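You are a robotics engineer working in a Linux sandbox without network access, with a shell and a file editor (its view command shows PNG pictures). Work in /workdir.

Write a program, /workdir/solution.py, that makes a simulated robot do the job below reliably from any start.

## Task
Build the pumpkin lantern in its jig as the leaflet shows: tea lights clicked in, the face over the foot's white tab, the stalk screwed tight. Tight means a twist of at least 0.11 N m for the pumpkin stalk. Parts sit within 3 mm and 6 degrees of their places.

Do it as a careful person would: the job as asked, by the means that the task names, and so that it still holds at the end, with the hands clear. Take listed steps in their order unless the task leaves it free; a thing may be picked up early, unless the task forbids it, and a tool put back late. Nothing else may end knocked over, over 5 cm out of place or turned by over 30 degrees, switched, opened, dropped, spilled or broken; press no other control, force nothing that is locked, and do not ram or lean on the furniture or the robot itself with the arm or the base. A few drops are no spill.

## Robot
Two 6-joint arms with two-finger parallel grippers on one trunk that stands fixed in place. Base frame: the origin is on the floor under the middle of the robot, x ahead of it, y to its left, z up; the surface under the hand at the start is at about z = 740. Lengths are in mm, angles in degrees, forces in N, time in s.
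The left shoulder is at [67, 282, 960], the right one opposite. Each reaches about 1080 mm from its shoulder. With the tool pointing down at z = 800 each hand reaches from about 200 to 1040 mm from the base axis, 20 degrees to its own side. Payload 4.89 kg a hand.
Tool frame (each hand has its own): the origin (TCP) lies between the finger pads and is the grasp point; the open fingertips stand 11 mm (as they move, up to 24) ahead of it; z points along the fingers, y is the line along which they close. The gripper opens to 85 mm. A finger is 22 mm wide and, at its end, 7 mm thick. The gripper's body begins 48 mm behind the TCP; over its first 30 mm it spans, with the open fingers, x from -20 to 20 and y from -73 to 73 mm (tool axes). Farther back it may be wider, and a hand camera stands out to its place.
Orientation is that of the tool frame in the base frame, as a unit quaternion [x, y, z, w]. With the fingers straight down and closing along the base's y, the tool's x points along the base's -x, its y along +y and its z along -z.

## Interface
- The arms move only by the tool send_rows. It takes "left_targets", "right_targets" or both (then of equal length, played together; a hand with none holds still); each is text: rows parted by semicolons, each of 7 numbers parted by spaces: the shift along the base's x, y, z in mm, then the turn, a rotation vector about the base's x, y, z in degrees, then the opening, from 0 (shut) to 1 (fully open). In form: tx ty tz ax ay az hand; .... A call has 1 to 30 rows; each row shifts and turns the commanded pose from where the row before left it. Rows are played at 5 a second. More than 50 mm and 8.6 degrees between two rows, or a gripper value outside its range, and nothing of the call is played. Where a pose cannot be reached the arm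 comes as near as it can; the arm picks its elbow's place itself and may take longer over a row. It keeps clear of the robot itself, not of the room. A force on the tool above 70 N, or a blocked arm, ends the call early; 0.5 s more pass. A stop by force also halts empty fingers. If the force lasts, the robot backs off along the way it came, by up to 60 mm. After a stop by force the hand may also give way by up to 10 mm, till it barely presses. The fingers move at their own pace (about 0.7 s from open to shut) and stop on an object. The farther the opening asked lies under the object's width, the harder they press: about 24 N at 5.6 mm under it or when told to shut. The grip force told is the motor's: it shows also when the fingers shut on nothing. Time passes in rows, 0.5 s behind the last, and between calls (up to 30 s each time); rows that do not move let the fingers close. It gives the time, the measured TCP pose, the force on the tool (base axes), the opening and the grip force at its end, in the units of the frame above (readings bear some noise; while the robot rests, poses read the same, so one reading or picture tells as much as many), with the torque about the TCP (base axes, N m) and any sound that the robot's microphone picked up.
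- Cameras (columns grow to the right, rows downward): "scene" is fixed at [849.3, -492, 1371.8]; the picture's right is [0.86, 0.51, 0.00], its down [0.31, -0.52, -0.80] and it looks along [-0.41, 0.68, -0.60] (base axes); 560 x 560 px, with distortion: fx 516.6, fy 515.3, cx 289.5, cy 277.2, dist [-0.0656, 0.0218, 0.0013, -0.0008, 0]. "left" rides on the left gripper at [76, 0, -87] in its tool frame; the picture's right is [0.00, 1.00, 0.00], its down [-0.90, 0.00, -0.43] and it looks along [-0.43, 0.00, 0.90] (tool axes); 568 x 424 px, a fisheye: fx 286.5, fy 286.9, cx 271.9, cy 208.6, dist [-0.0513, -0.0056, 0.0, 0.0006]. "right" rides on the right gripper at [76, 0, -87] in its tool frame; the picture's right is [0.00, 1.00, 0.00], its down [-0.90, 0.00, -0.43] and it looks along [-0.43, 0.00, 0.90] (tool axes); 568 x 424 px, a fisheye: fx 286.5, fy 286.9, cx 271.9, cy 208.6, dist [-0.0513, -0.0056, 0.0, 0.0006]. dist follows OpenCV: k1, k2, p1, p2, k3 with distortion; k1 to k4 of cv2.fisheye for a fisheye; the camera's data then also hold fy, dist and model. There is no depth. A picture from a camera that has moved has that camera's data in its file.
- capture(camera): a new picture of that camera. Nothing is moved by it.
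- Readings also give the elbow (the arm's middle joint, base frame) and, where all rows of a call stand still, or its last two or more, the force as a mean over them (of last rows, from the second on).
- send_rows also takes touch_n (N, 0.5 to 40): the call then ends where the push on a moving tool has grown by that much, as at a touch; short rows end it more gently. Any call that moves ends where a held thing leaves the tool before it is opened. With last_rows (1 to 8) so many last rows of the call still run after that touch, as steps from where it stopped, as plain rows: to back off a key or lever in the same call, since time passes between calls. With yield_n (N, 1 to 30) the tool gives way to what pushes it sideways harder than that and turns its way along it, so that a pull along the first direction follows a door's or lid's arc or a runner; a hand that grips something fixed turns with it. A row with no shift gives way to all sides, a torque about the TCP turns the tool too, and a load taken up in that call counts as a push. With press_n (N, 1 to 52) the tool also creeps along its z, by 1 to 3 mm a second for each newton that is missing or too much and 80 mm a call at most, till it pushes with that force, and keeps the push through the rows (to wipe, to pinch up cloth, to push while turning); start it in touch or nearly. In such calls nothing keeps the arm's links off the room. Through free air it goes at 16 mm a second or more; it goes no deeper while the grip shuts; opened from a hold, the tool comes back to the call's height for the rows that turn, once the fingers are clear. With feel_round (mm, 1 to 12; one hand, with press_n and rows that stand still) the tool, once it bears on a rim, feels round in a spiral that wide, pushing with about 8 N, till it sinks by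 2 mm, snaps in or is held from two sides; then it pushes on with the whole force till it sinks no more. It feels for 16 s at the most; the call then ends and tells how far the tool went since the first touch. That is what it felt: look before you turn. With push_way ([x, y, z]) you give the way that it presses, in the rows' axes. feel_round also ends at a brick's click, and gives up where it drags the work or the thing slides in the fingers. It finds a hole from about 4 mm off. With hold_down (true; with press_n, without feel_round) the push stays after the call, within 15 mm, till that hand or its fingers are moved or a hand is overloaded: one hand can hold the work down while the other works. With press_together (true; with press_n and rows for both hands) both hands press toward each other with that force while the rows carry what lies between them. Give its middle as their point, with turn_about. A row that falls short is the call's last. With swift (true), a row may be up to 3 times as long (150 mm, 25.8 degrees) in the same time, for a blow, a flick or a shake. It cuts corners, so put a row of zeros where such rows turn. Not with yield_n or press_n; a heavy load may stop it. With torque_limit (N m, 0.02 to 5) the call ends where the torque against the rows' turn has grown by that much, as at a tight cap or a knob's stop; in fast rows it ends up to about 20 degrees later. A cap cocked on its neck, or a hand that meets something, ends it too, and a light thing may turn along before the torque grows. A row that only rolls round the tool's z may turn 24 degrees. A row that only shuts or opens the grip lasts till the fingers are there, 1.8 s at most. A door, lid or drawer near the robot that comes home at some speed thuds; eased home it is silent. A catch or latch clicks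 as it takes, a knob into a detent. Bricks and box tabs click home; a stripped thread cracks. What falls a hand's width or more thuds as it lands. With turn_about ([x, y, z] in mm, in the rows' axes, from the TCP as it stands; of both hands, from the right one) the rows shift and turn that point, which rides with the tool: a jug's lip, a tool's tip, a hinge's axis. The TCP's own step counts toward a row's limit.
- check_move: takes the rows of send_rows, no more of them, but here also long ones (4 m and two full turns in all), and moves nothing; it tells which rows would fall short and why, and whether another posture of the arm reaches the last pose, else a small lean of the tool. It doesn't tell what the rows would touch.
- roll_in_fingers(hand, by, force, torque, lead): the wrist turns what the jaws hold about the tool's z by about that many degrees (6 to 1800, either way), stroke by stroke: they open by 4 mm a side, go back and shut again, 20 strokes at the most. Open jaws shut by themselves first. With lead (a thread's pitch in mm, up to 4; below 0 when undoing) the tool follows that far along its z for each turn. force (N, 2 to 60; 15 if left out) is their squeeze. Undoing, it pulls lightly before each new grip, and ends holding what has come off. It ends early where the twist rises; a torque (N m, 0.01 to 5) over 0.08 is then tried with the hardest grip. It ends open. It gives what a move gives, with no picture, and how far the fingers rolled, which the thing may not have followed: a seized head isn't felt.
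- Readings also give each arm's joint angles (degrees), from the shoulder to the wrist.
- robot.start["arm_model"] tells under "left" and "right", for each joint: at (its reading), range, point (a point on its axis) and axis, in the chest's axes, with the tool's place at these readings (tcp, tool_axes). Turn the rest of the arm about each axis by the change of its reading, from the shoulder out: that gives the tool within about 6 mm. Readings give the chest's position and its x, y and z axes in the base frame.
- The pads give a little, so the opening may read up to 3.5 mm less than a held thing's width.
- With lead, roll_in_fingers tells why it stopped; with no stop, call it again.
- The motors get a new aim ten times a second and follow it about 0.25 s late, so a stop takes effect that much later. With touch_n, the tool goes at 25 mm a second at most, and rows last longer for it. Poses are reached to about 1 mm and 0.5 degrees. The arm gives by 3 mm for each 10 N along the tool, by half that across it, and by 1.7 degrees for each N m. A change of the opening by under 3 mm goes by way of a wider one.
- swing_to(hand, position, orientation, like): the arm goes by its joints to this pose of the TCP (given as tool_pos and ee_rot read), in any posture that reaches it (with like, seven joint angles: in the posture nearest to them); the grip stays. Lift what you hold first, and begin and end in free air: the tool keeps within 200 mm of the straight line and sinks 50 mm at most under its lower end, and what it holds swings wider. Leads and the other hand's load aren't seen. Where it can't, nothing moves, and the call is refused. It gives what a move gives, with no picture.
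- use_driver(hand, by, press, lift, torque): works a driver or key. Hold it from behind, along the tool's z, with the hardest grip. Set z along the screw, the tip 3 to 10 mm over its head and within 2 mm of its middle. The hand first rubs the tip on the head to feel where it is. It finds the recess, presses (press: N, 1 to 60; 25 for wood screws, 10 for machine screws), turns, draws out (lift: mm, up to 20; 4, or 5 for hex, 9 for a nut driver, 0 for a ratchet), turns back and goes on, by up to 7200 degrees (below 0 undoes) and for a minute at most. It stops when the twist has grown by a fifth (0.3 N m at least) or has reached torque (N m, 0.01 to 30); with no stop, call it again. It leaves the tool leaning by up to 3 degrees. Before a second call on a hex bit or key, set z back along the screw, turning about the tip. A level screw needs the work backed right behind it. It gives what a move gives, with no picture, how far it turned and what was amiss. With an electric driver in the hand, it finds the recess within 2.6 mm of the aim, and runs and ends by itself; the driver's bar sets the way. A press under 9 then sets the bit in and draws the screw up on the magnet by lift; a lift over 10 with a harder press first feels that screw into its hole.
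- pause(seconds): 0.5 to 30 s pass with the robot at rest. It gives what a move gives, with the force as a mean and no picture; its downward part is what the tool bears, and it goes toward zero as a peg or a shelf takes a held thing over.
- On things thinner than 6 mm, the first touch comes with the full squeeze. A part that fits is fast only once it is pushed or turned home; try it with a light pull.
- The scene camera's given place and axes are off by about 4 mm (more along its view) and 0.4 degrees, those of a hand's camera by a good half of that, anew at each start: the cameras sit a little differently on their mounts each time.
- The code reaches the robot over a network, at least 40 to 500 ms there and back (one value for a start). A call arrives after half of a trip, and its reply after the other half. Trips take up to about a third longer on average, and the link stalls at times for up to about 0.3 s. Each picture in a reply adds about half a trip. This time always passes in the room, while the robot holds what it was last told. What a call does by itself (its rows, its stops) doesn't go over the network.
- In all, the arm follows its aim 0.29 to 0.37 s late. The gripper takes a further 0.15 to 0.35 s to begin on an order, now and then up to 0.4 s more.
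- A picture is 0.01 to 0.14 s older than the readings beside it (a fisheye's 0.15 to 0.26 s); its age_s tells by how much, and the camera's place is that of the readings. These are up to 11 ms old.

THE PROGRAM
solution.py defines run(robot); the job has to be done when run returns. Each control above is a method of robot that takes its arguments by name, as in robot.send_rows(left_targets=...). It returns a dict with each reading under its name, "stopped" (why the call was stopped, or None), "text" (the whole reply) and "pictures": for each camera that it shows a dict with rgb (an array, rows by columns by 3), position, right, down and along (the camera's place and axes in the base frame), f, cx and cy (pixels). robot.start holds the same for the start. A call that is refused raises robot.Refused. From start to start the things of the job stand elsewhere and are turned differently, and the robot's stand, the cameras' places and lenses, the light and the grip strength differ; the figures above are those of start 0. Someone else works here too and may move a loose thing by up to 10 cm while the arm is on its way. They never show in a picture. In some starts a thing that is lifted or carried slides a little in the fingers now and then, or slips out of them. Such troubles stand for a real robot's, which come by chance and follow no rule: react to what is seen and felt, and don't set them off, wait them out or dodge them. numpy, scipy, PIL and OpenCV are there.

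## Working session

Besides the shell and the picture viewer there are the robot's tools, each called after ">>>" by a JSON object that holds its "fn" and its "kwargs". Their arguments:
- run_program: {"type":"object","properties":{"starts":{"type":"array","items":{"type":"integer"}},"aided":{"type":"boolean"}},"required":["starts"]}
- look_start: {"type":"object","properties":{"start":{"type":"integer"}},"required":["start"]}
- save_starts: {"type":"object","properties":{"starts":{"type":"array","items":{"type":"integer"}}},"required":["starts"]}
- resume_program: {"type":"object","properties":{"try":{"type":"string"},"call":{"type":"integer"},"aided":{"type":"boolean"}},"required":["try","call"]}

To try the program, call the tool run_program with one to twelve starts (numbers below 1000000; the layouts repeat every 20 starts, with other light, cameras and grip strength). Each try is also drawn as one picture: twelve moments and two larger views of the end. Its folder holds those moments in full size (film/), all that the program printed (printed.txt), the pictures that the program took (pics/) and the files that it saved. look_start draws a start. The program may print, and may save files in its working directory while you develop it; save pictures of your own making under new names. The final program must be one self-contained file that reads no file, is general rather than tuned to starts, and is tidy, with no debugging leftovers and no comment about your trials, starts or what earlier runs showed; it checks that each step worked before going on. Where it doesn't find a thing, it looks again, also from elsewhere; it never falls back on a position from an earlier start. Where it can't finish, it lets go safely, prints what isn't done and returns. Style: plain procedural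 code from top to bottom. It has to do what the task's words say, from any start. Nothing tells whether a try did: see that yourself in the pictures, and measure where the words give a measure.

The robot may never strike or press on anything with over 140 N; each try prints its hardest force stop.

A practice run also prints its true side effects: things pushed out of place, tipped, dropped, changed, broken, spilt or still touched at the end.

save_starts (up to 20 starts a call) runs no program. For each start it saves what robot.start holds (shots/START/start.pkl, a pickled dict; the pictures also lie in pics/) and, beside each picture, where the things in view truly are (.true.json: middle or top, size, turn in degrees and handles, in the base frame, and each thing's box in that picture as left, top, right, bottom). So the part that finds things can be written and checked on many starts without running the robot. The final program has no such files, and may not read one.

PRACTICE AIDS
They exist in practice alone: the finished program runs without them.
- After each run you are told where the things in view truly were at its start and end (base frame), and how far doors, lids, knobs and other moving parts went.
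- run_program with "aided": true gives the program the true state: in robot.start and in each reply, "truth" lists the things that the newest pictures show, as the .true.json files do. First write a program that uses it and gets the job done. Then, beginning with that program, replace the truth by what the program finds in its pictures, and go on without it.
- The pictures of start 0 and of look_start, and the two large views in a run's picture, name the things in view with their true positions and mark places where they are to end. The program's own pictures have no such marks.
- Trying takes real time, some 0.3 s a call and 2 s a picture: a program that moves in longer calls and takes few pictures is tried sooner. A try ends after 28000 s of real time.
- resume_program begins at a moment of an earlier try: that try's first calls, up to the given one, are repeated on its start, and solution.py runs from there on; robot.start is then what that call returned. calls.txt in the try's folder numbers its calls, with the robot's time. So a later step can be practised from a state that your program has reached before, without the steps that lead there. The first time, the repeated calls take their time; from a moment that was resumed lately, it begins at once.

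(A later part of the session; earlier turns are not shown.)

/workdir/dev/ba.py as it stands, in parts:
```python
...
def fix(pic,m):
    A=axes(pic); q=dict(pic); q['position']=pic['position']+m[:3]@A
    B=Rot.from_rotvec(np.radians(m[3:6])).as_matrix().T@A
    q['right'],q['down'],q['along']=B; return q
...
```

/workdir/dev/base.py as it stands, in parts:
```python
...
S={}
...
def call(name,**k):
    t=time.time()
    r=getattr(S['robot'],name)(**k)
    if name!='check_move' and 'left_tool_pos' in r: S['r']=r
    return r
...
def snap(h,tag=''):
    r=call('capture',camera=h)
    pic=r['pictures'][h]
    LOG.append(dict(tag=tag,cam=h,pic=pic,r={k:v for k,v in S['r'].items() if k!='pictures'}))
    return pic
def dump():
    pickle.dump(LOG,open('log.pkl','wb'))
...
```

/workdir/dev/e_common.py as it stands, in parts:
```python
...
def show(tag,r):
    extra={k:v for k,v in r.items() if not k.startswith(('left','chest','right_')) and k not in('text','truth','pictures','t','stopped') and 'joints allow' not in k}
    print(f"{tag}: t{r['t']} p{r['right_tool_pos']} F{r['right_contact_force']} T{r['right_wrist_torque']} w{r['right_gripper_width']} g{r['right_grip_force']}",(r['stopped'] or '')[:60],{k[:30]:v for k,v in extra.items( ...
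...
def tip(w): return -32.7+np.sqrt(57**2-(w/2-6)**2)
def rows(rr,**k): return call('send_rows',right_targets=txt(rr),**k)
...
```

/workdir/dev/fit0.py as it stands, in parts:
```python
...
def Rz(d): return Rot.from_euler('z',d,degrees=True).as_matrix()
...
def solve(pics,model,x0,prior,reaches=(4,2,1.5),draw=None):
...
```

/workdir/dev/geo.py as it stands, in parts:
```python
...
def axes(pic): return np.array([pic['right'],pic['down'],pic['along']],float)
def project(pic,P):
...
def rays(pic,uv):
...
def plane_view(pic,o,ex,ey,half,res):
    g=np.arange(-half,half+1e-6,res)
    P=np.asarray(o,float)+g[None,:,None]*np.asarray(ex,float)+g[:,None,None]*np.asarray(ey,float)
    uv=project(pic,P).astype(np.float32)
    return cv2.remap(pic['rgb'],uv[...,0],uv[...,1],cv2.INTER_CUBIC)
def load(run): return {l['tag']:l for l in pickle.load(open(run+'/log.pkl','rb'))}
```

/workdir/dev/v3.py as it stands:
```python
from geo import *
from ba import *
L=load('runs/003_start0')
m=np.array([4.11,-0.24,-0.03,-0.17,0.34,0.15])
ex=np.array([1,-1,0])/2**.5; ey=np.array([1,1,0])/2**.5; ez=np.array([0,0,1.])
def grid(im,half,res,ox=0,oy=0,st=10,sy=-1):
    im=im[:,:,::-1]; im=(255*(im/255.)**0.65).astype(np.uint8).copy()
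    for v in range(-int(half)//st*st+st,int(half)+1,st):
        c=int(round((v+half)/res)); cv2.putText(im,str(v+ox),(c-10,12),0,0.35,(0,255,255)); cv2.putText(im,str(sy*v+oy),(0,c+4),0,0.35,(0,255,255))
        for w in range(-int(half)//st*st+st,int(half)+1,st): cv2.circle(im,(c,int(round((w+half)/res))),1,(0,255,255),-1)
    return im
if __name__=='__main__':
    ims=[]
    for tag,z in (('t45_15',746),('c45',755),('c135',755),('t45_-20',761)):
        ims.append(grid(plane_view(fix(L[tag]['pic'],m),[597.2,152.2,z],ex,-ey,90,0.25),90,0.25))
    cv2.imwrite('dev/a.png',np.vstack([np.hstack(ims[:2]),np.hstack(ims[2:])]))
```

```bash
cd /workdir; python3 - <<'E'
import cv2,numpy as np,glob
fs=sorted(glob.glob('runs/005_start0/film/*.png'))[3:7]
ims=[cv2.resize(cv2.imread(f)[240:380,280:420],(420,420),interpolation=cv2.INTER_CUBIC) for f in fs]
print(fs); cv2.imwrite('dev/a.png',np.hstack(ims))
E
diff <(sed -n 45,62p runs/004_start0/calls.txt) <(sed -n 45,62p runs/005_start0/calls.txt) | tr '\n' ';'
```

```text
['runs/005_start0/film/03_62s.png', 'runs/005_start0/film/04_79s.png', 'runs/005_start0/film/05_96s.png', 'runs/005_start0/film/06_122s.png']
1,18c1,18;< 45 63.5 s send_rows;< 46 63.6 s capture;< 47 65.4 s send_rows;< 48 66.4 s send_rows;< 49 66.6 s capture;< 50 69.0 s send_rows;< 51 70.4 s send_rows;< 52 71.8 s send_rows;< 53 73.3 s send_rows;< 54 74.7 s send_rows;< 55 76.1 s send_rows;< 56 77.5 s send_rows;< 57 77.7 s capture;< 58 80.1 s send_rows;< 59 81.9 s send_rows;< 60 82.1 s capture;< 61 82.4 s capture;< 62 84.0 s send_rows;---;> 45 61.6 s send_rows;> 46 61.7 s capture;> 47 63.4 s send_rows;> 48 64.5 s send_rows;> 49 64.7 s capture;> 50 66.9 s send_rows;> 51 68.3 s send_rows;> 52 69.7 s send_rows;> 53 71.1 s send_rows;> 54 72.6 s send_rows;> 55 73.9 s send_rows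;> 56 75.3 s send_rows;> 57 75.5 s capture;> 58 77.4 s send_rows;> 59 79.2 s send_rows;> 60 79.4 s capture;> 61 79.7 s capture;> 62 81.2 s send_rows;
```

View /workdir/dev/a.png

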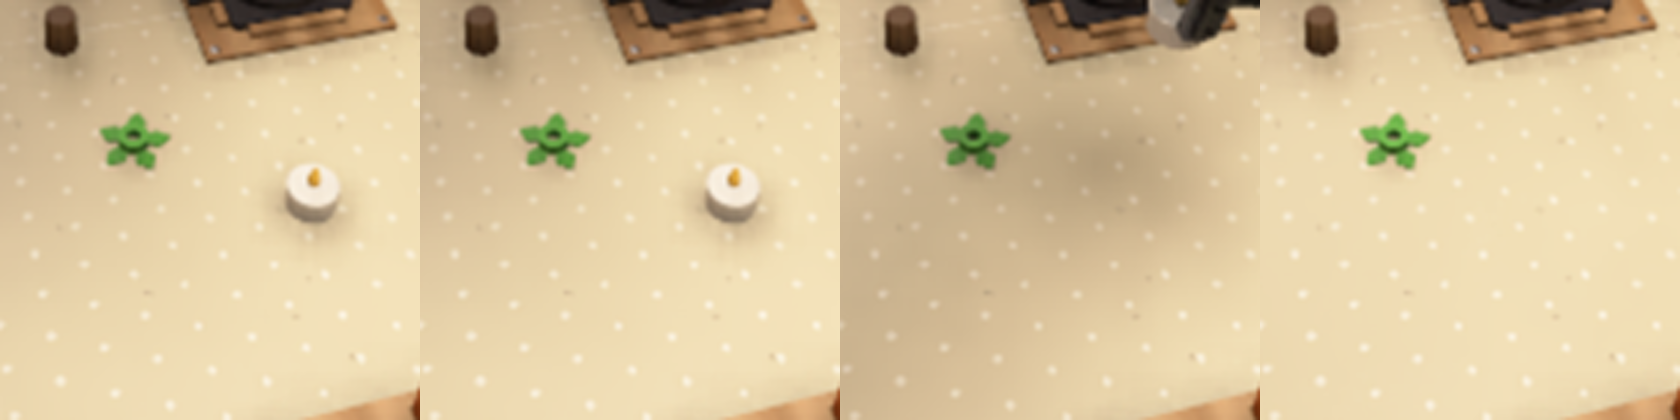

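```bash
cd /workdir
tail -2 runs/005_start0/calls.txt; cat > dev/e6.py <<'E'
def run(robot):
    S['robot']=robot; S['r']=robot.start
    def c(tag): 
        r=call('capture',camera='scene'); print('   ',[(t['name'][-5:],t['centre'],t['yaw'],t['tilt']) for t in r['truth'] if t['name'] in('pumpkin stalk','leaf collar','pumpkin shell','pumpkin lid')])
    show('start',S['r']); c('')
    show('feel',rows([[0]*7]*3,press_n=6,feel_round=3)); c(''); snap(H,'felt')
    for i in range(2):
        show('turn',rows([[0,0,0,0,0,-15,0]]*4,press_n=5,torque_limit=.1)); c('')
    snap(H,'turned')
    for i in range(6):
        r=call('roll_in_fingers',hand=H,by=360,force=15,torque=0.15,lead=2); show('roll',r); print(r['text'].split('chest axes')[1][60:]); print(r['right_joint angles']); c(''); snap(H,'roll')
    dump()
E
cat dev/base.py dev/e_common.py dev/e6.py > solution.py
```

```text
195 246.6 s capture
196 246.9 s capture
```

>>> {"fn": "resume_program", "kwargs": {"try": "runs/005_start0", "call": 196, "aided": true}}

```text
start 0: the program ran to its end; ended at 461 s after 27 calls; force stops 0; side effects: none; picture: runs/007_start0/film.png
truly, at the start (base frame, mm): pumpkin shell middle [463.0, 272.0, 786.0], turned -10.0 degrees; pumpkin lid middle [428.0, 84.0, 748.0], turned 122.0 degrees; leaf collar middle [584.0, -50.0, 744.0], turned 114.0 degrees; tea light middle [662.0, -89.0, 759.0], turned -173.0 degrees; tea light middle [716.0, -33.0, 759.0], turned 58.0 degrees; pumpkin stalk middle [485.0, 3.0, 756.0], turned -135.0 degrees; ball of twine middle [522.0, 418.0, 776.0], turned -46.0 degrees; ghost middle [813.0, -233.0, 778.0], turned -45.0 degrees; lantern foot middle [588.0, 143.0, 811.0], turned -45.0 degrees; house side middle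 [866.0, -180.0, 779.0], turned -45.0 degrees; leaflet middle [792.0, 275.0, 873.0], turned -49.0 degrees; door gable middle [919.0, -127.0, 811.0], turned -45.0 degrees; slotted block middle [866.0, -180.0, 748.0], turned -45.0 degrees
truly, at the end (base frame, mm): pumpkin shell middle [597.0, 153.0, 800.0], turned -44.0 degrees; pumpkin lid middle [597.0, 153.0, 848.0], turned 121.0 degrees; leaf collar middle [596.0, 154.0, 860.0], turned 126.0 degrees; tea light middle [621.0, 134.0, 781.0], turned 89.0 degrees; tea light middle [580.0, 170.0, 775.0], turned 148.0 degrees; pumpkin stalk middle [598.0, 152.0, 881.0], turned 107.0 degrees; lantern foot middle [588.0, 143.0, 811.0], turned -45.0 degrees; leaflet middle [792.0, 275.0, 873.0], turned -49.0 degrees; ball of twine middle [522.0, 418.0, 776.0], turned -46.0 degrees; door gable middle [919.0, -127.0, 811.0], turned -45.0 degrees; house side middle [866.0, -180.0, 779.0], turned -45.0 degrees
6, -2.2, 3.8] T[-0.08, -0.03, 0.05] w24.7 g23.7  {}
    [('shell', [597.0, 152.0, 801.0], -44.0, 0), ('n lid', [597.0, 153.0, 849.0], 121.0, 0), ('ollar', [596.0, 155.0, 861.0], 118.0, 0), ('stalk', [597.0, 154.0, 891.0], 105.0, 0)]
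roll: t312.1 p[596.5, 152.1, 910.1] F[0.9, 0.6, 1.0] T[-0.01, 0.03, 0.0] w37.9 g0.1  {'fingers rolled': 360.0, 'strokes': 3}
s rolled: 360.0
strokes: 3
[37.1, 44.0, 0.0, 63.1, 107.8, 90.3, 112.0]
    [('shell', [596.0, 152.0, 800.0], -44.0, 0), ('n lid', [597.0, 152.0, 848.0], 121.0, 0), ('ollar', [595.0, 154.0, 860.0], 125.0, 0), ('stalk', [597.0, 152.0, 887.0], 105.0, 0)]
roll: t341.8 p[596.5, 151.7, 910.1] F[0.5, -0.1, 0.5] T[0.01, 0.02, 0.02] w37.9 g0.0  {'fingers rolled': 360.0, 'strokes': 3}
s rolled: 360.0
strokes: 3
[37.0, 44.0, 0.0, 62.9, 107.5, 90.1, 112.1]
    [('shell', [596.0, 152.0, 800.0], -44.0, 0), ('n lid', [596.0, 152.0, 848.0], 121.0, 0), ('ollar', [595.0, 154.0, 860.0], 125.0, 0), ('stalk', [597.0, 152.0, 886.0], 105.0, 0)]
roll: t371.4 p[596.4, 152.0, 910.1] F[0.7, -0.2, 1.0] T[0.02, 0.0, -0.02] w37.9 g0.0  {'fingers rolled': 360.0, 'strokes': 3}
s rolled: 360.0
strokes: 3
[37.2, 44.3, 0.0, 62.3, 106.7, 90.5, 112.0]
    [('shell', [596.0, 152.0, 800.0], -44.0, 0), ('n lid', [597.0, 152.0, 848.0], 121.0, 0), ('ollar', [595.0, 154.0, 860.0], 125.0, 0), ('stalk', [597.0, 152.0, 884.0], 106.0, 0)]
roll: t401.1 p[597.1, 152.3, 910.0] F[-0.3, -0.4, -0.2] T[0.01, 0.0, 0.0] w37.9 g0.0  {'fingers rolled': 360.0, 'strokes': 3}
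s rolled: 360.0
strokes: 3
[37.2, 44.7, 0.0, 61.5, 105.9, 90.8, 111.8]
    [('shell', [596.0, 152.0, 800.0], -44.0, 0), ('n lid', [597.0, 153.0, 848.0], 121.0, 0), ('ollar', [595.0, 155.0, 860.0], 125.0, 0), ('stalk', [597.0, 152.0, 883.0], 106.0, 0)]
roll: t430.8 p[597.2, 152.4, 909.5] F[0.2, 0.1, -1.6] T[0.01, 0.01, 0.04] w37.9 g0.1  {'fingers rolled': 360.0, 'strokes': 3}
s rolled: 360.0
strokes: 3
[37.1, 45.2, 0.0, 60.5, 104.4, 90.4, 111.8]
    [('shell', [596.0, 152.0, 800.0], -45.0, 0), ('n lid', [597.0, 152.0, 848.0], 121.0, 0), ('ollar', [595.0, 154.0, 860.0], 125.0, 0), ('stalk', [597.0, 152.0, 882.0], 106.0, 0)]
roll: t460.3 p[597.4, 152.8, 910.9] F[0.4, 0.9, 0.9] T[-0.04, 0.0, -0.02] w37.9 g0.1  {'fingers rolled': 360.0, 'strokes': 3}
s rolled: 360.0
strokes: 3
[37.1, 45.1, 0.0, 60.6, 104.7, 90.3, 111.8]
    [('shell', [597.0, 153.0, 800.0], -44.0, 0), ('n lid', [597.0, 153.0, 848.0], 121.0, 0), ('ollar', [596.0, 154.0, 860.0], 126.0, 0), ('stalk', [598.0, 152.0, 881.0], 107.0, 0)]
```

```bash
cd /workdir; head -9 runs/007_start0/printed.txt | cut -c1-330; cat > dev/e7.py <<'E'
def run(robot):
    S['robot']=robot; S['r']=robot.start
    def c(tag): 
        r=call('capture',camera='scene'); print('   ',[(t['name'][-5:],t['centre'],t['yaw'],t['tilt']) for t in r['truth'] if t['name'] in('pumpkin stalk','leaf collar','pumpkin shell','pumpkin lid')])
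    show('start',S['r']); c('')
    for i in range(3):
        r=call('roll_in_fingers',hand=H,by=720,force=15,torque=0.15,lead=1.25); show('roll',r); print(r['text'].split('chest axes')[1][60:]); print(r['right_joint angles']); c(''); snap(H,'roll')
    dump()
E
cat dev/base.py dev/e_common.py dev/e7.py > solution.py; tail -2 runs/007_start0/calls.txt
```

```text
start: t260.9 p[594.2, 157.1, 913.7] F[0.6, 0.1, -0.6] T[0.0, 0.0, -0.02] w24.7 g23.6  {'taken': '', 'arm_model': {'left': {'at': [-2.91, -10.86, 0.0, 113.14, 102.27, 90.0, -2.91], 'range': [[-170.0, 170.0], [-95.0, 112.0], [0.0, 0.0], [2.0, 164.0], [-66.0, 273.0], [-170.0, 170.0], [-175.0, 175.0]], 'point': [[60.0, 420.0, 0.0],
    [('shell', [597.0, 152.0, 800.0], -44.0, 0), ('n lid', [597.0, 152.0, 848.0], 121.0, 0), ('ollar', [596.0, 155.0, 860.0], 118.0, 0), ('stalk', [594.0, 157.0, 892.0], -135.0, 0)]
feel: t278.9 p[596.4, 154.5, 913.8] F[-1.0, 0.2, 3.4] T[-0.02, 0.05, -0.01] w24.7 g23.4  {'the right tool went since the ': [2.2, -2.5, 0.0]}
    [('shell', [598.0, 151.0, 800.0], -44.0, 0), ('n lid', [598.0, 152.0, 848.0], 121.0, 0), ('ollar', [597.0, 154.0, 860.0], 118.0, 0), ('stalk', [597.0, 155.0, 892.0], -136.0, 0)]
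turn: t281.2 p[596.8, 154.0, 913.8] F[1.7, 1.0, 6.6] T[0.04, -0.08, 0.0] w24.7 g24.0  {}
    [('shell', [597.0, 151.0, 800.0], -44.0, 0), ('n lid', [598.0, 152.0, 848.0], 121.0, 0), ('ollar', [597.0, 154.0, 860.0], 118.0, 0), ('stalk', [597.0, 154.0, 892.0], 165.0, 0)]
turn: t283.2 p[596.7, 153.7, 912.5] F[0.6, -2.2, 3.8] T[-0.08, -0.03, 0.05] w24.7 g23.7  {}
    [('shell', [597.0, 152.0, 801.0], -44.0, 0), ('n lid', [597.0, 153.0, 849.0], 121.0, 0), ('ollar', [596.0, 155.0, 861.0], 118.0, 0), ('stalk', [597.0, 154.0, 891.0], 105.0, 0)]
roll: t312.1 p[596.5, 152.1, 910.1] F[0.9, 0.6, 1.0] T[-0.01, 0.03, 0.0] w37.9 g0.1  {'fingers rolled': 360.0, 'strokes': 3}
222 460.4 s capture
223 460.8 s capture
```

>>> {"fn": "resume_program", "kwargs": {"try": "runs/007_start0", "call": 223, "aided": true}}

```text
start 0: the program ran to its end; ended at 508 s after 10 calls; force stops 0; side effects: none; picture: runs/008_start0/film.png
truly, at the start (base frame, mm): pumpkin shell middle [463.0, 272.0, 786.0], turned -10.0 degrees; pumpkin lid middle [428.0, 84.0, 748.0], turned 122.0 degrees; leaf collar middle [584.0, -50.0, 744.0], turned 114.0 degrees; tea light middle [662.0, -89.0, 759.0], turned -173.0 degrees; tea light middle [716.0, -33.0, 759.0], turned 58.0 degrees; pumpkin stalk middle [485.0, 3.0, 756.0], turned -135.0 degrees; ball of twine middle [522.0, 418.0, 776.0], turned -46.0 degrees; ghost middle [813.0, -233.0, 778.0], turned -45.0 degrees; lantern foot middle [588.0, 143.0, 811.0], turned -45.0 degrees; house side middle [866.0, -180.0, 779.0], turned -45.0 degrees; leaflet middle [792.0, 275.0, 873.0], turned -49.0 degrees; door gable middle [919.0, -127.0, 811.0], turned -45.0 degrees; slotted block middle [866.0, -180.0, 748.0], turned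 -45.0 degrees
truly, at the end (base frame, mm): pumpkin shell middle [596.0, 152.0, 800.0], turned -44.0 degrees; pumpkin lid middle [597.0, 152.0, 848.0], turned 121.0 degrees; leaf collar middle [596.0, 154.0, 860.0], turned 119.0 degrees; pumpkin stalk middle [598.0, 152.0, 881.0], turned 108.0 degrees; lantern foot middle [588.0, 143.0, 811.0], turned -44.0 degrees; leaflet middle [792.0, 275.0, 873.0], turned -49.0 degrees; ball of twine middle [522.0, 418.0, 776.0], turned -46.0 degrees; door gable middle [919.0, -127.0, 811.0], turned -45.0 degrees; house side middle [866.0, -180.0, 779.0], turned -45.0 degrees
.0]], 'slides': [False, False, False, False, False, False, False], 'tcp': [469.2, 306.6, 92.0], 'tool_axes': [[-1.0, 0.0, 0.0], [0.0, 1.0, 0.0], [0.0, 0.0, -1.0]]}, 'right': {'at': [17.8, 18.25, 0.0, 84.11, 102.35, 90.01, 17.84], 'range': [[-170.0, 170.0], [-95.0, 112.0], [0.0, 0.0], [2.0, 164.0], [-66.0, 273.0], [-170.0, 170.0], [-175.0, 175.0]], 'point': [[60.0, -420.0, 0.0], [17.8, -288.6, 0.0], [17.8, -288.6, 0.0], [184.6, -372.7, 403.6], [549.2, -255.6, 319.7], [510.4, -134.7, 319.7], [605.6, -104.2, 219.7]], 'axis': [[0.0, 0.0, 1.0], [-0.3056, 0.9521, 0.0], [0.0, 0.0, 0.0], [-0.3056, 0.9521, 0.0], [0.3056, -0.9521, 0.0], [-0.9521, -0.3056, 0.0001], [0.0, -0.0002, -1.0]], 'slides': [False, False, False, False, False, False, False], 'tcp': [605.6, -104.2, 77.7], 'tool_axes': [[-1.0, 0.0007, 0.0], [0.0007, 1.0, -0.0002], [0.0, -0.0002, -1.0]]}}}
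    [('shell', [596.0, 152.0, 800.0], -44.0, 0), ('n lid', [597.0, 152.0, 848.0], 121.0, 0), ('ollar', [596.0, 154.0, 860.0], 119.0, 0), ('stalk', [598.0, 152.0, 881.0], 130.0, 0)]
roll: t481.2 p[598.2, 152.2, 910.8] F[0.0, -0.8, 0.4] T[-0.03, 0.02, -0.01] w36.2 g0.0 the twist at the wrist rose to the torque asked for {'fingers rolled': 1.0, 'strokes': 2}
s rolled: 1.0
strokes: 2
stopped: the twist at the wrist rose to the torque asked for
[37.0, 44.6, 0.0, 61.5, 105.9, 90.2, 31.9]
    [('shell', [596.0, 152.0, 800.0], -44.0, 0), ('n lid', [597.0, 152.0, 848.0], 121.0, 0), ('ollar', [596.0, 154.0, 860.0], 119.0, 0), ('stalk', [598.0, 152.0, 881.0], 119.0, 0)]
roll: t494.6 p[598.4, 152.1, 910.9] F[0.5, -0.2, -0.2] T[-0.02, -0.02, -0.02] w35.2 g0.1 the twist at the wrist rose to the torque asked for {'fingers rolled': 1.0, 'strokes': 2}
s rolled: 1.0
strokes: 2
stopped: the twist at the wrist rose to the torque asked for
[37.0, 44.6, 0.0, 61.6, 106.0, 90.1, 36.4]
    [('shell', [596.0, 152.0, 800.0], -44.0, 0), ('n lid', [597.0, 152.0, 848.0], 121.0, 0), ('ollar', [596.0, 154.0, 860.0], 119.0, 0), ('stalk', [598.0, 152.0, 881.0], 113.0, 0)]
roll: t507.7 p[598.5, 151.9, 911.5] F[0.3, 0.7, 0.3] T[0.01, 0.0, 0.0] w35.2 g0.0 the twist at the wrist rose to the torque asked for {'fingers rolled': 1.0, 'strokes': 2}
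s rolled: 1.0
strokes: 2
stopped: the twist at the wrist rose to the torque asked for
[36.9, 44.6, 0.0, 61.6, 106.0, 90.1, 41.1]
    [('shell', [596.0, 152.0, 800.0], -44.0, 0), ('n lid', [597.0, 152.0, 848.0], 121.0, 0), ('ollar', [596.0, 154.0, 860.0], 119.0, 0), ('stalk', [598.0, 152.0, 881.0], 108.0, 0)]
```

```bash
cd /workdir
cat > dev/v4.py <<'E'
from v3 import *
L2=load('runs/002_start0'); L5=pickle.load(open('runs/005_start0/log.pkl','rb'))
ims=[]
ims.append(grid(plane_view(fix(L2['leaf']['pic'],m),[584.5,-50.7,742.5],Rot.from_euler('z',114,degrees=True).apply([1,0,0]),Rot.from_euler('z',114,degrees=True).apply([0,-1,0]),31,0.1),31,0.1,st=5))
p=fix(L['shell side']['pic'],m); c=np.array([462.7,273.65,740.5])
# carve the shell's profile from its silhouette
prof=[]
pics=[fix(L[t]['pic'],m) for t in ('shell side','shell0','shell90','t0_-20','t45_-20','c-90','c180')]+[fix(L2[t]['pic'],m) for t in ('lid side','foot side')]
for z in range(0,95,5):
    best=99
    ph=np.radians(np.arange(0,360,3))
    for r in np.arange(75,20,-.25):
        P=c+np.stack([r*np.cos(ph),r*np.sin(ph),z+0*ph],1); ok=np.ones(len(P),bool)
        for q in pics:
            uv=np.round(project(q,P)).astype(int).clip(0,[567,423]); v=q['rgb'][uv[:,1],uv[:,0]].astype(float)
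            ok&=~((v[:,2]>0.5*v[:,0])&(v[:,1]>0.75*v[:,0])&(v[:,0]>110))
        if ok.mean()>0.9: break
    prof.append((z,float(r)))
print(prof)
f=L['g85']['pic']['rgb'][235:359,95:219,::-1]; ims.append((255*(cv2.resize(f,(621,621),interpolation=cv2.INTER_CUBIC)/255.)**.6).astype(np.uint8))
def rad(z): return 67*np.sqrt(np.clip(1-((z-36)/49.5)**2,0,1))
U=[]
for q in (p,fix(L2['lid side']['pic'],m),fix(L['shell90']['pic'],m)):
    a=np.radians(-100+np.arange(-77.5,77.6,.25))[None,:]; z=np.arange(82,0,-.4)[:,None]
    P=c+np.stack([rad(z)*np.cos(a),rad(z)*np.sin(a),z+0*a],-1); uv=project(q,P).astype(np.float32)
    im=cv2.remap(q['rgb'],uv[...,0],uv[...,1],cv2.INTER_CUBIC)[:,:,::-1].copy()
    for aa in range(-70,71,10):
        for zz in range(10,81,10): cv2.circle(im,(int((aa+77.5)*4),int((82-zz)/.4)),1,(255,255,0) if aa else (255,255,255),-1)
    U.append(im)
U=np.vstack(U); ims.append(np.vstack([U,np.zeros((621-len(U),621,3),np.uint8)]))
cv2.imwrite('dev/a.png',np.hstack(ims))
E
python3 dev/v4.py
```

```text
[(0, 48.75), (5, 49.5), (10, 49.75), (15, 48.75), (20, 49.75), (25, 49.5), (30, 49.5), (35, 65.25), (40, 65.5), (45, 65.0), (50, 64.25), (55, 62.5), (60, 60.25), (65, 56.25), (70, 53.25), (75, 49.25), (80, 43.75), (85, 37.25), (90, 32.75)]
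```

View /workdir/dev/a.png

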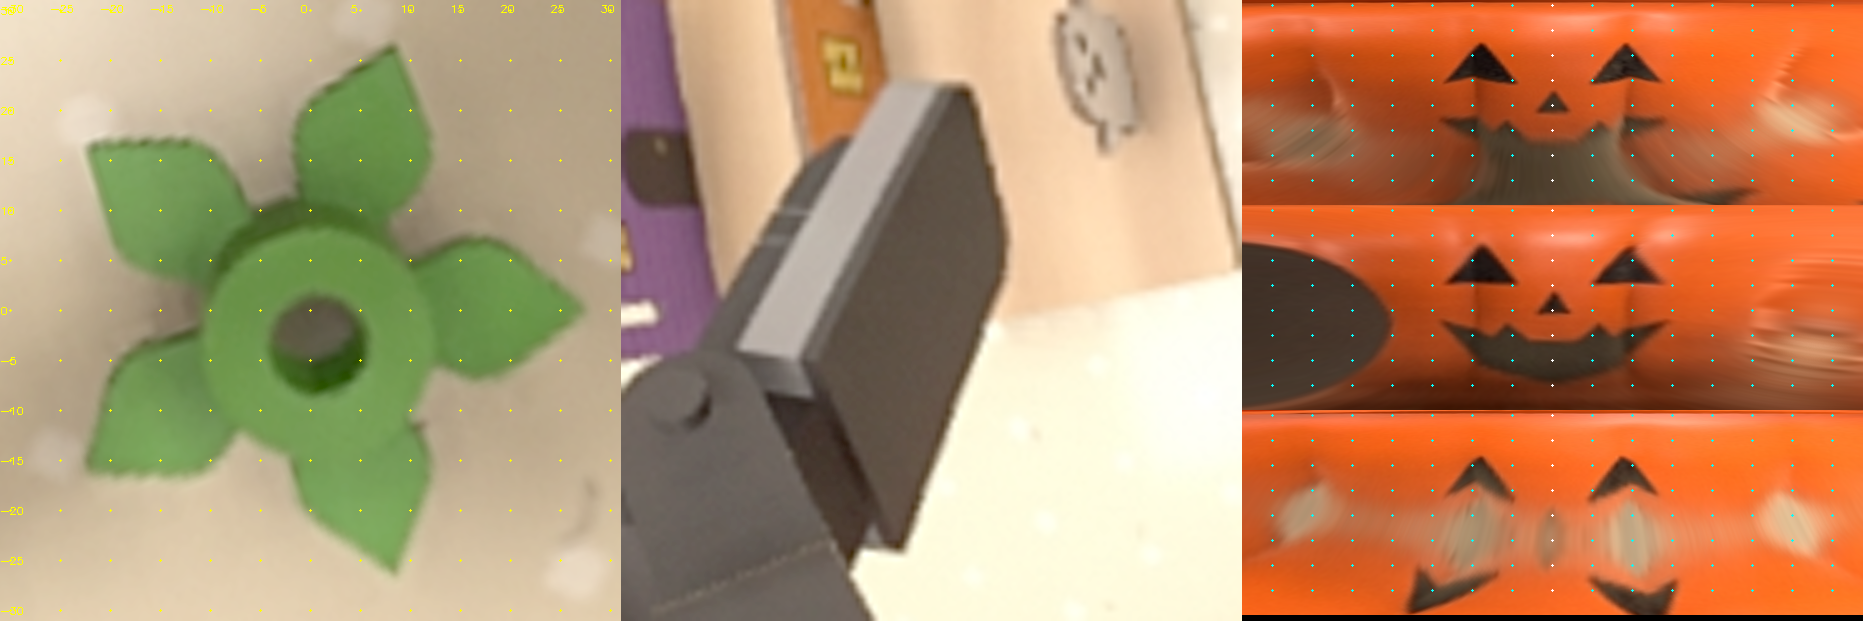

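```bash
cd /workdir
python3 - <<'E'
import sys; sys.path.insert(0,'dev')
from fit0 import *
LL=pickle.load(open('runs/003_start0/log.pkl','rb'))
for l in LL[::2]:
    if l['cam']!='right': continue
    R=Rot.from_quat(l['r']['right_ee_rot']).as_matrix(); p=np.array(l['r']['right_tool_pos'])
    A=axes(l['pic'])@R; N=np.array([[0,1,0],[-.9026,0,-.4305],[-.4305,0,.9026]])
    print(l['tag'],l['r']['right_ee_rot'],np.round(R.T@(l['pic']['position']-p),2),np.round(Rot.from_matrix(N.T@A).as_rotvec(degrees=True),2))
for i in range(0,20,3):
    s=pickle.load(open(f'shots/{i}/start.pkl','rb')); pic=s['pictures']['right']
    R=Rot.from_quat(s['right_ee_rot']).as_matrix(); A=axes(pic)@R
    print(i,np.round(R.T@(pic['position']-s['right_tool_pos']),2),np.round(Rot.from_matrix(N.T@A).as_rotvec(degrees=True),2),pic['rgb'].shape,pic['f'],pic['cx'],pic['cy'],pic['model'],s['pictures']['scene']['f'],s['pictures']['scene']['rgb'].shape, s['right_gripper_width'])
L=load('runs/002_start0')
# shelf post: direction of the vertical post from two views
def az(pic,uv):
    r=rays(pic,np.array(uv,float)); return pic['position'][:2], r[:2]/np.linalg.norm(r[:2])
for a,b in ((('shell',(470,195)),('foot',(500,300))),(('shell',(470,195)),('foot side',(482,290)))):
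    (p,d),(q,e)=az(L[a[0]]['pic'],a[1]),az(L[b[0]]['pic'],b[1])
    t=np.linalg.solve(np.array([d,-e]).T,q-p); P=p+t[0]*d; print('shelf post',P,Rz(45)[:2,:2]@(P-[597,153]))
E
```

```text
g36 [-0.253, 0.913, -0.308, 0.086] [ 75.86   0.5  -88.12] [ 0.08 -0.07 -0.12]
c45 [-0.382, 0.924, 0.001, 0.001] [ 75.5    1.19 -87.4 ] [-0.05  0.11 -0.16]
c-45 [0.384, 0.923, 0.001, 0.003] [ 76.52   0.27 -87.57] [-0.01 -0.03  0.  ]
c-45 [0.384, 0.923, 0.001, 0.0] [ 76.65   0.42 -87.44] [ 0.06  0.   -0.15]
c90 [0.71, -0.705, 0.002, 0.001] [ 74.47   0.3  -87.79] [-0.02 -0.02 -0.14]
c180 [1.0, -0.001, -0.001, -0.001] [ 74.92  -0.92 -87.45] [-0.11 -0.07 -0.13]
t90_-20 [0.697, -0.695, -0.124, -0.125] [ 74.77   0.55 -87.02] [-0.05  0.02 -0.11]
t45_15 [-0.381, 0.915, -0.051, -0.119] [ 75.53   0.78 -87.64] [ 0.1   0.05 -0.08]
shell45 [-0.383, 0.924, 0.002, -0.002] [ 75.57   0.92 -87.63] [ 0.05  0.06 -0.05]
shell side [-0.59, 0.766, 0.158, 0.201] [ 74.66   0.65 -87.31] [-0.1   0.05 -0.06]
0 [ 75.8   0.8 -87.6] [ 0.07  0.   -0.16] (424, 568, 3) 286.5 271.9 208.6 fisheye 516.6 (560, 560, 3) 85.2
3 [ 74.7   0.8 -87.8] [0.06 0.05 0.03] (424, 568, 3) 286.5 271.9 208.6 fisheye 523.5 (560, 560, 3) 85.4
6 [ 75.    0.6 -87.7] [ 0.03 -0.01 -0.03] (424, 568, 3) 286.5 271.9 208.6 fisheye 467.0 (560, 560, 3) 85.3
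9 [ 76.2   0.7 -87.5] [ 0.09 -0.05  0.04] (424, 568, 3) 286.5 271.9 208.6 fisheye 696.8 (560, 560, 3) 85.2
12 [ 75.    1.2 -87.7] [-0.02  0.1   0.07] (424, 568, 3) 286.5 271.9 208.6 fisheye 476.2 (560, 560, 3) 85.4
15 [ 75.1  -0.6 -87.4] [-0.04 -0.12 -0.04] (424, 568, 3) 286.5 271.9 208.6 fisheye 545.1 (560, 560, 3) 85.2
18 [ 74.9   0.5 -87.6] [-0.05 -0.05 -0.07] (424, 568, 3) 286.5 271.9 208.6 fisheye 458.3 (560, 560, 3) 85.3
shelf post [448.83157994 456.85818204] [-319.63107562  110.08928645]
shelf post [471.70188531 508.93688972] [-340.28453496  163.08624183]
```

```bash
cd /workdir; ls; ls dev runs shots | head -100; wc -l dev/*.py
```

```text
dev
pics
runs
shots
solution.py
start0
dev:
a.png
b.png
ba.py
base.py
e1.py
e2.py
e3.py
e4.py
e5.py
e6.py
e7.py
e_common.py
fit0.py
geo.py
lay.py
lay2.py
m1.py
m2.py
m_left_0.png
m_left_12.png
m_left_18.png
m_left_6.png
m_right_0.png
m_right_12.png
m_right_18.png
m_right_6.png
m_scene_0.png
m_scene_12.png
m_scene_18.png
m_scene_6.png
mont.py
sheet.py
v1.py
v2.py
v3.py
v4.py

runs:
002_start0
003_start0
004_start0
005_start0
006_start0
007_start0
008_start0

shots:
0
1
10
11
12
13
14
15
16
17
18
19
2
3
4
5
6
7
8
9
   57 dev/ba.py
   44 dev/base.py
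   30 dev/e1.py
   36 dev/e2.py
   44 dev/e3.py
   41 dev/e4.py
   16 dev/e5.py
   12 dev/e6.py
    8 dev/e7.py
   16 dev/e_common.py
   48 dev/fit0.py
   34 dev/geo.py
   10 dev/lay.py
   19 dev/lay2.py
   33 dev/m1.py
   32 dev/m2.py
   14 dev/mont.py
    9 dev/sheet.py
    8 dev/v1.py
   17 dev/v2.py
   16 dev/v3.py
   31 dev/v4.py
  575 total
```

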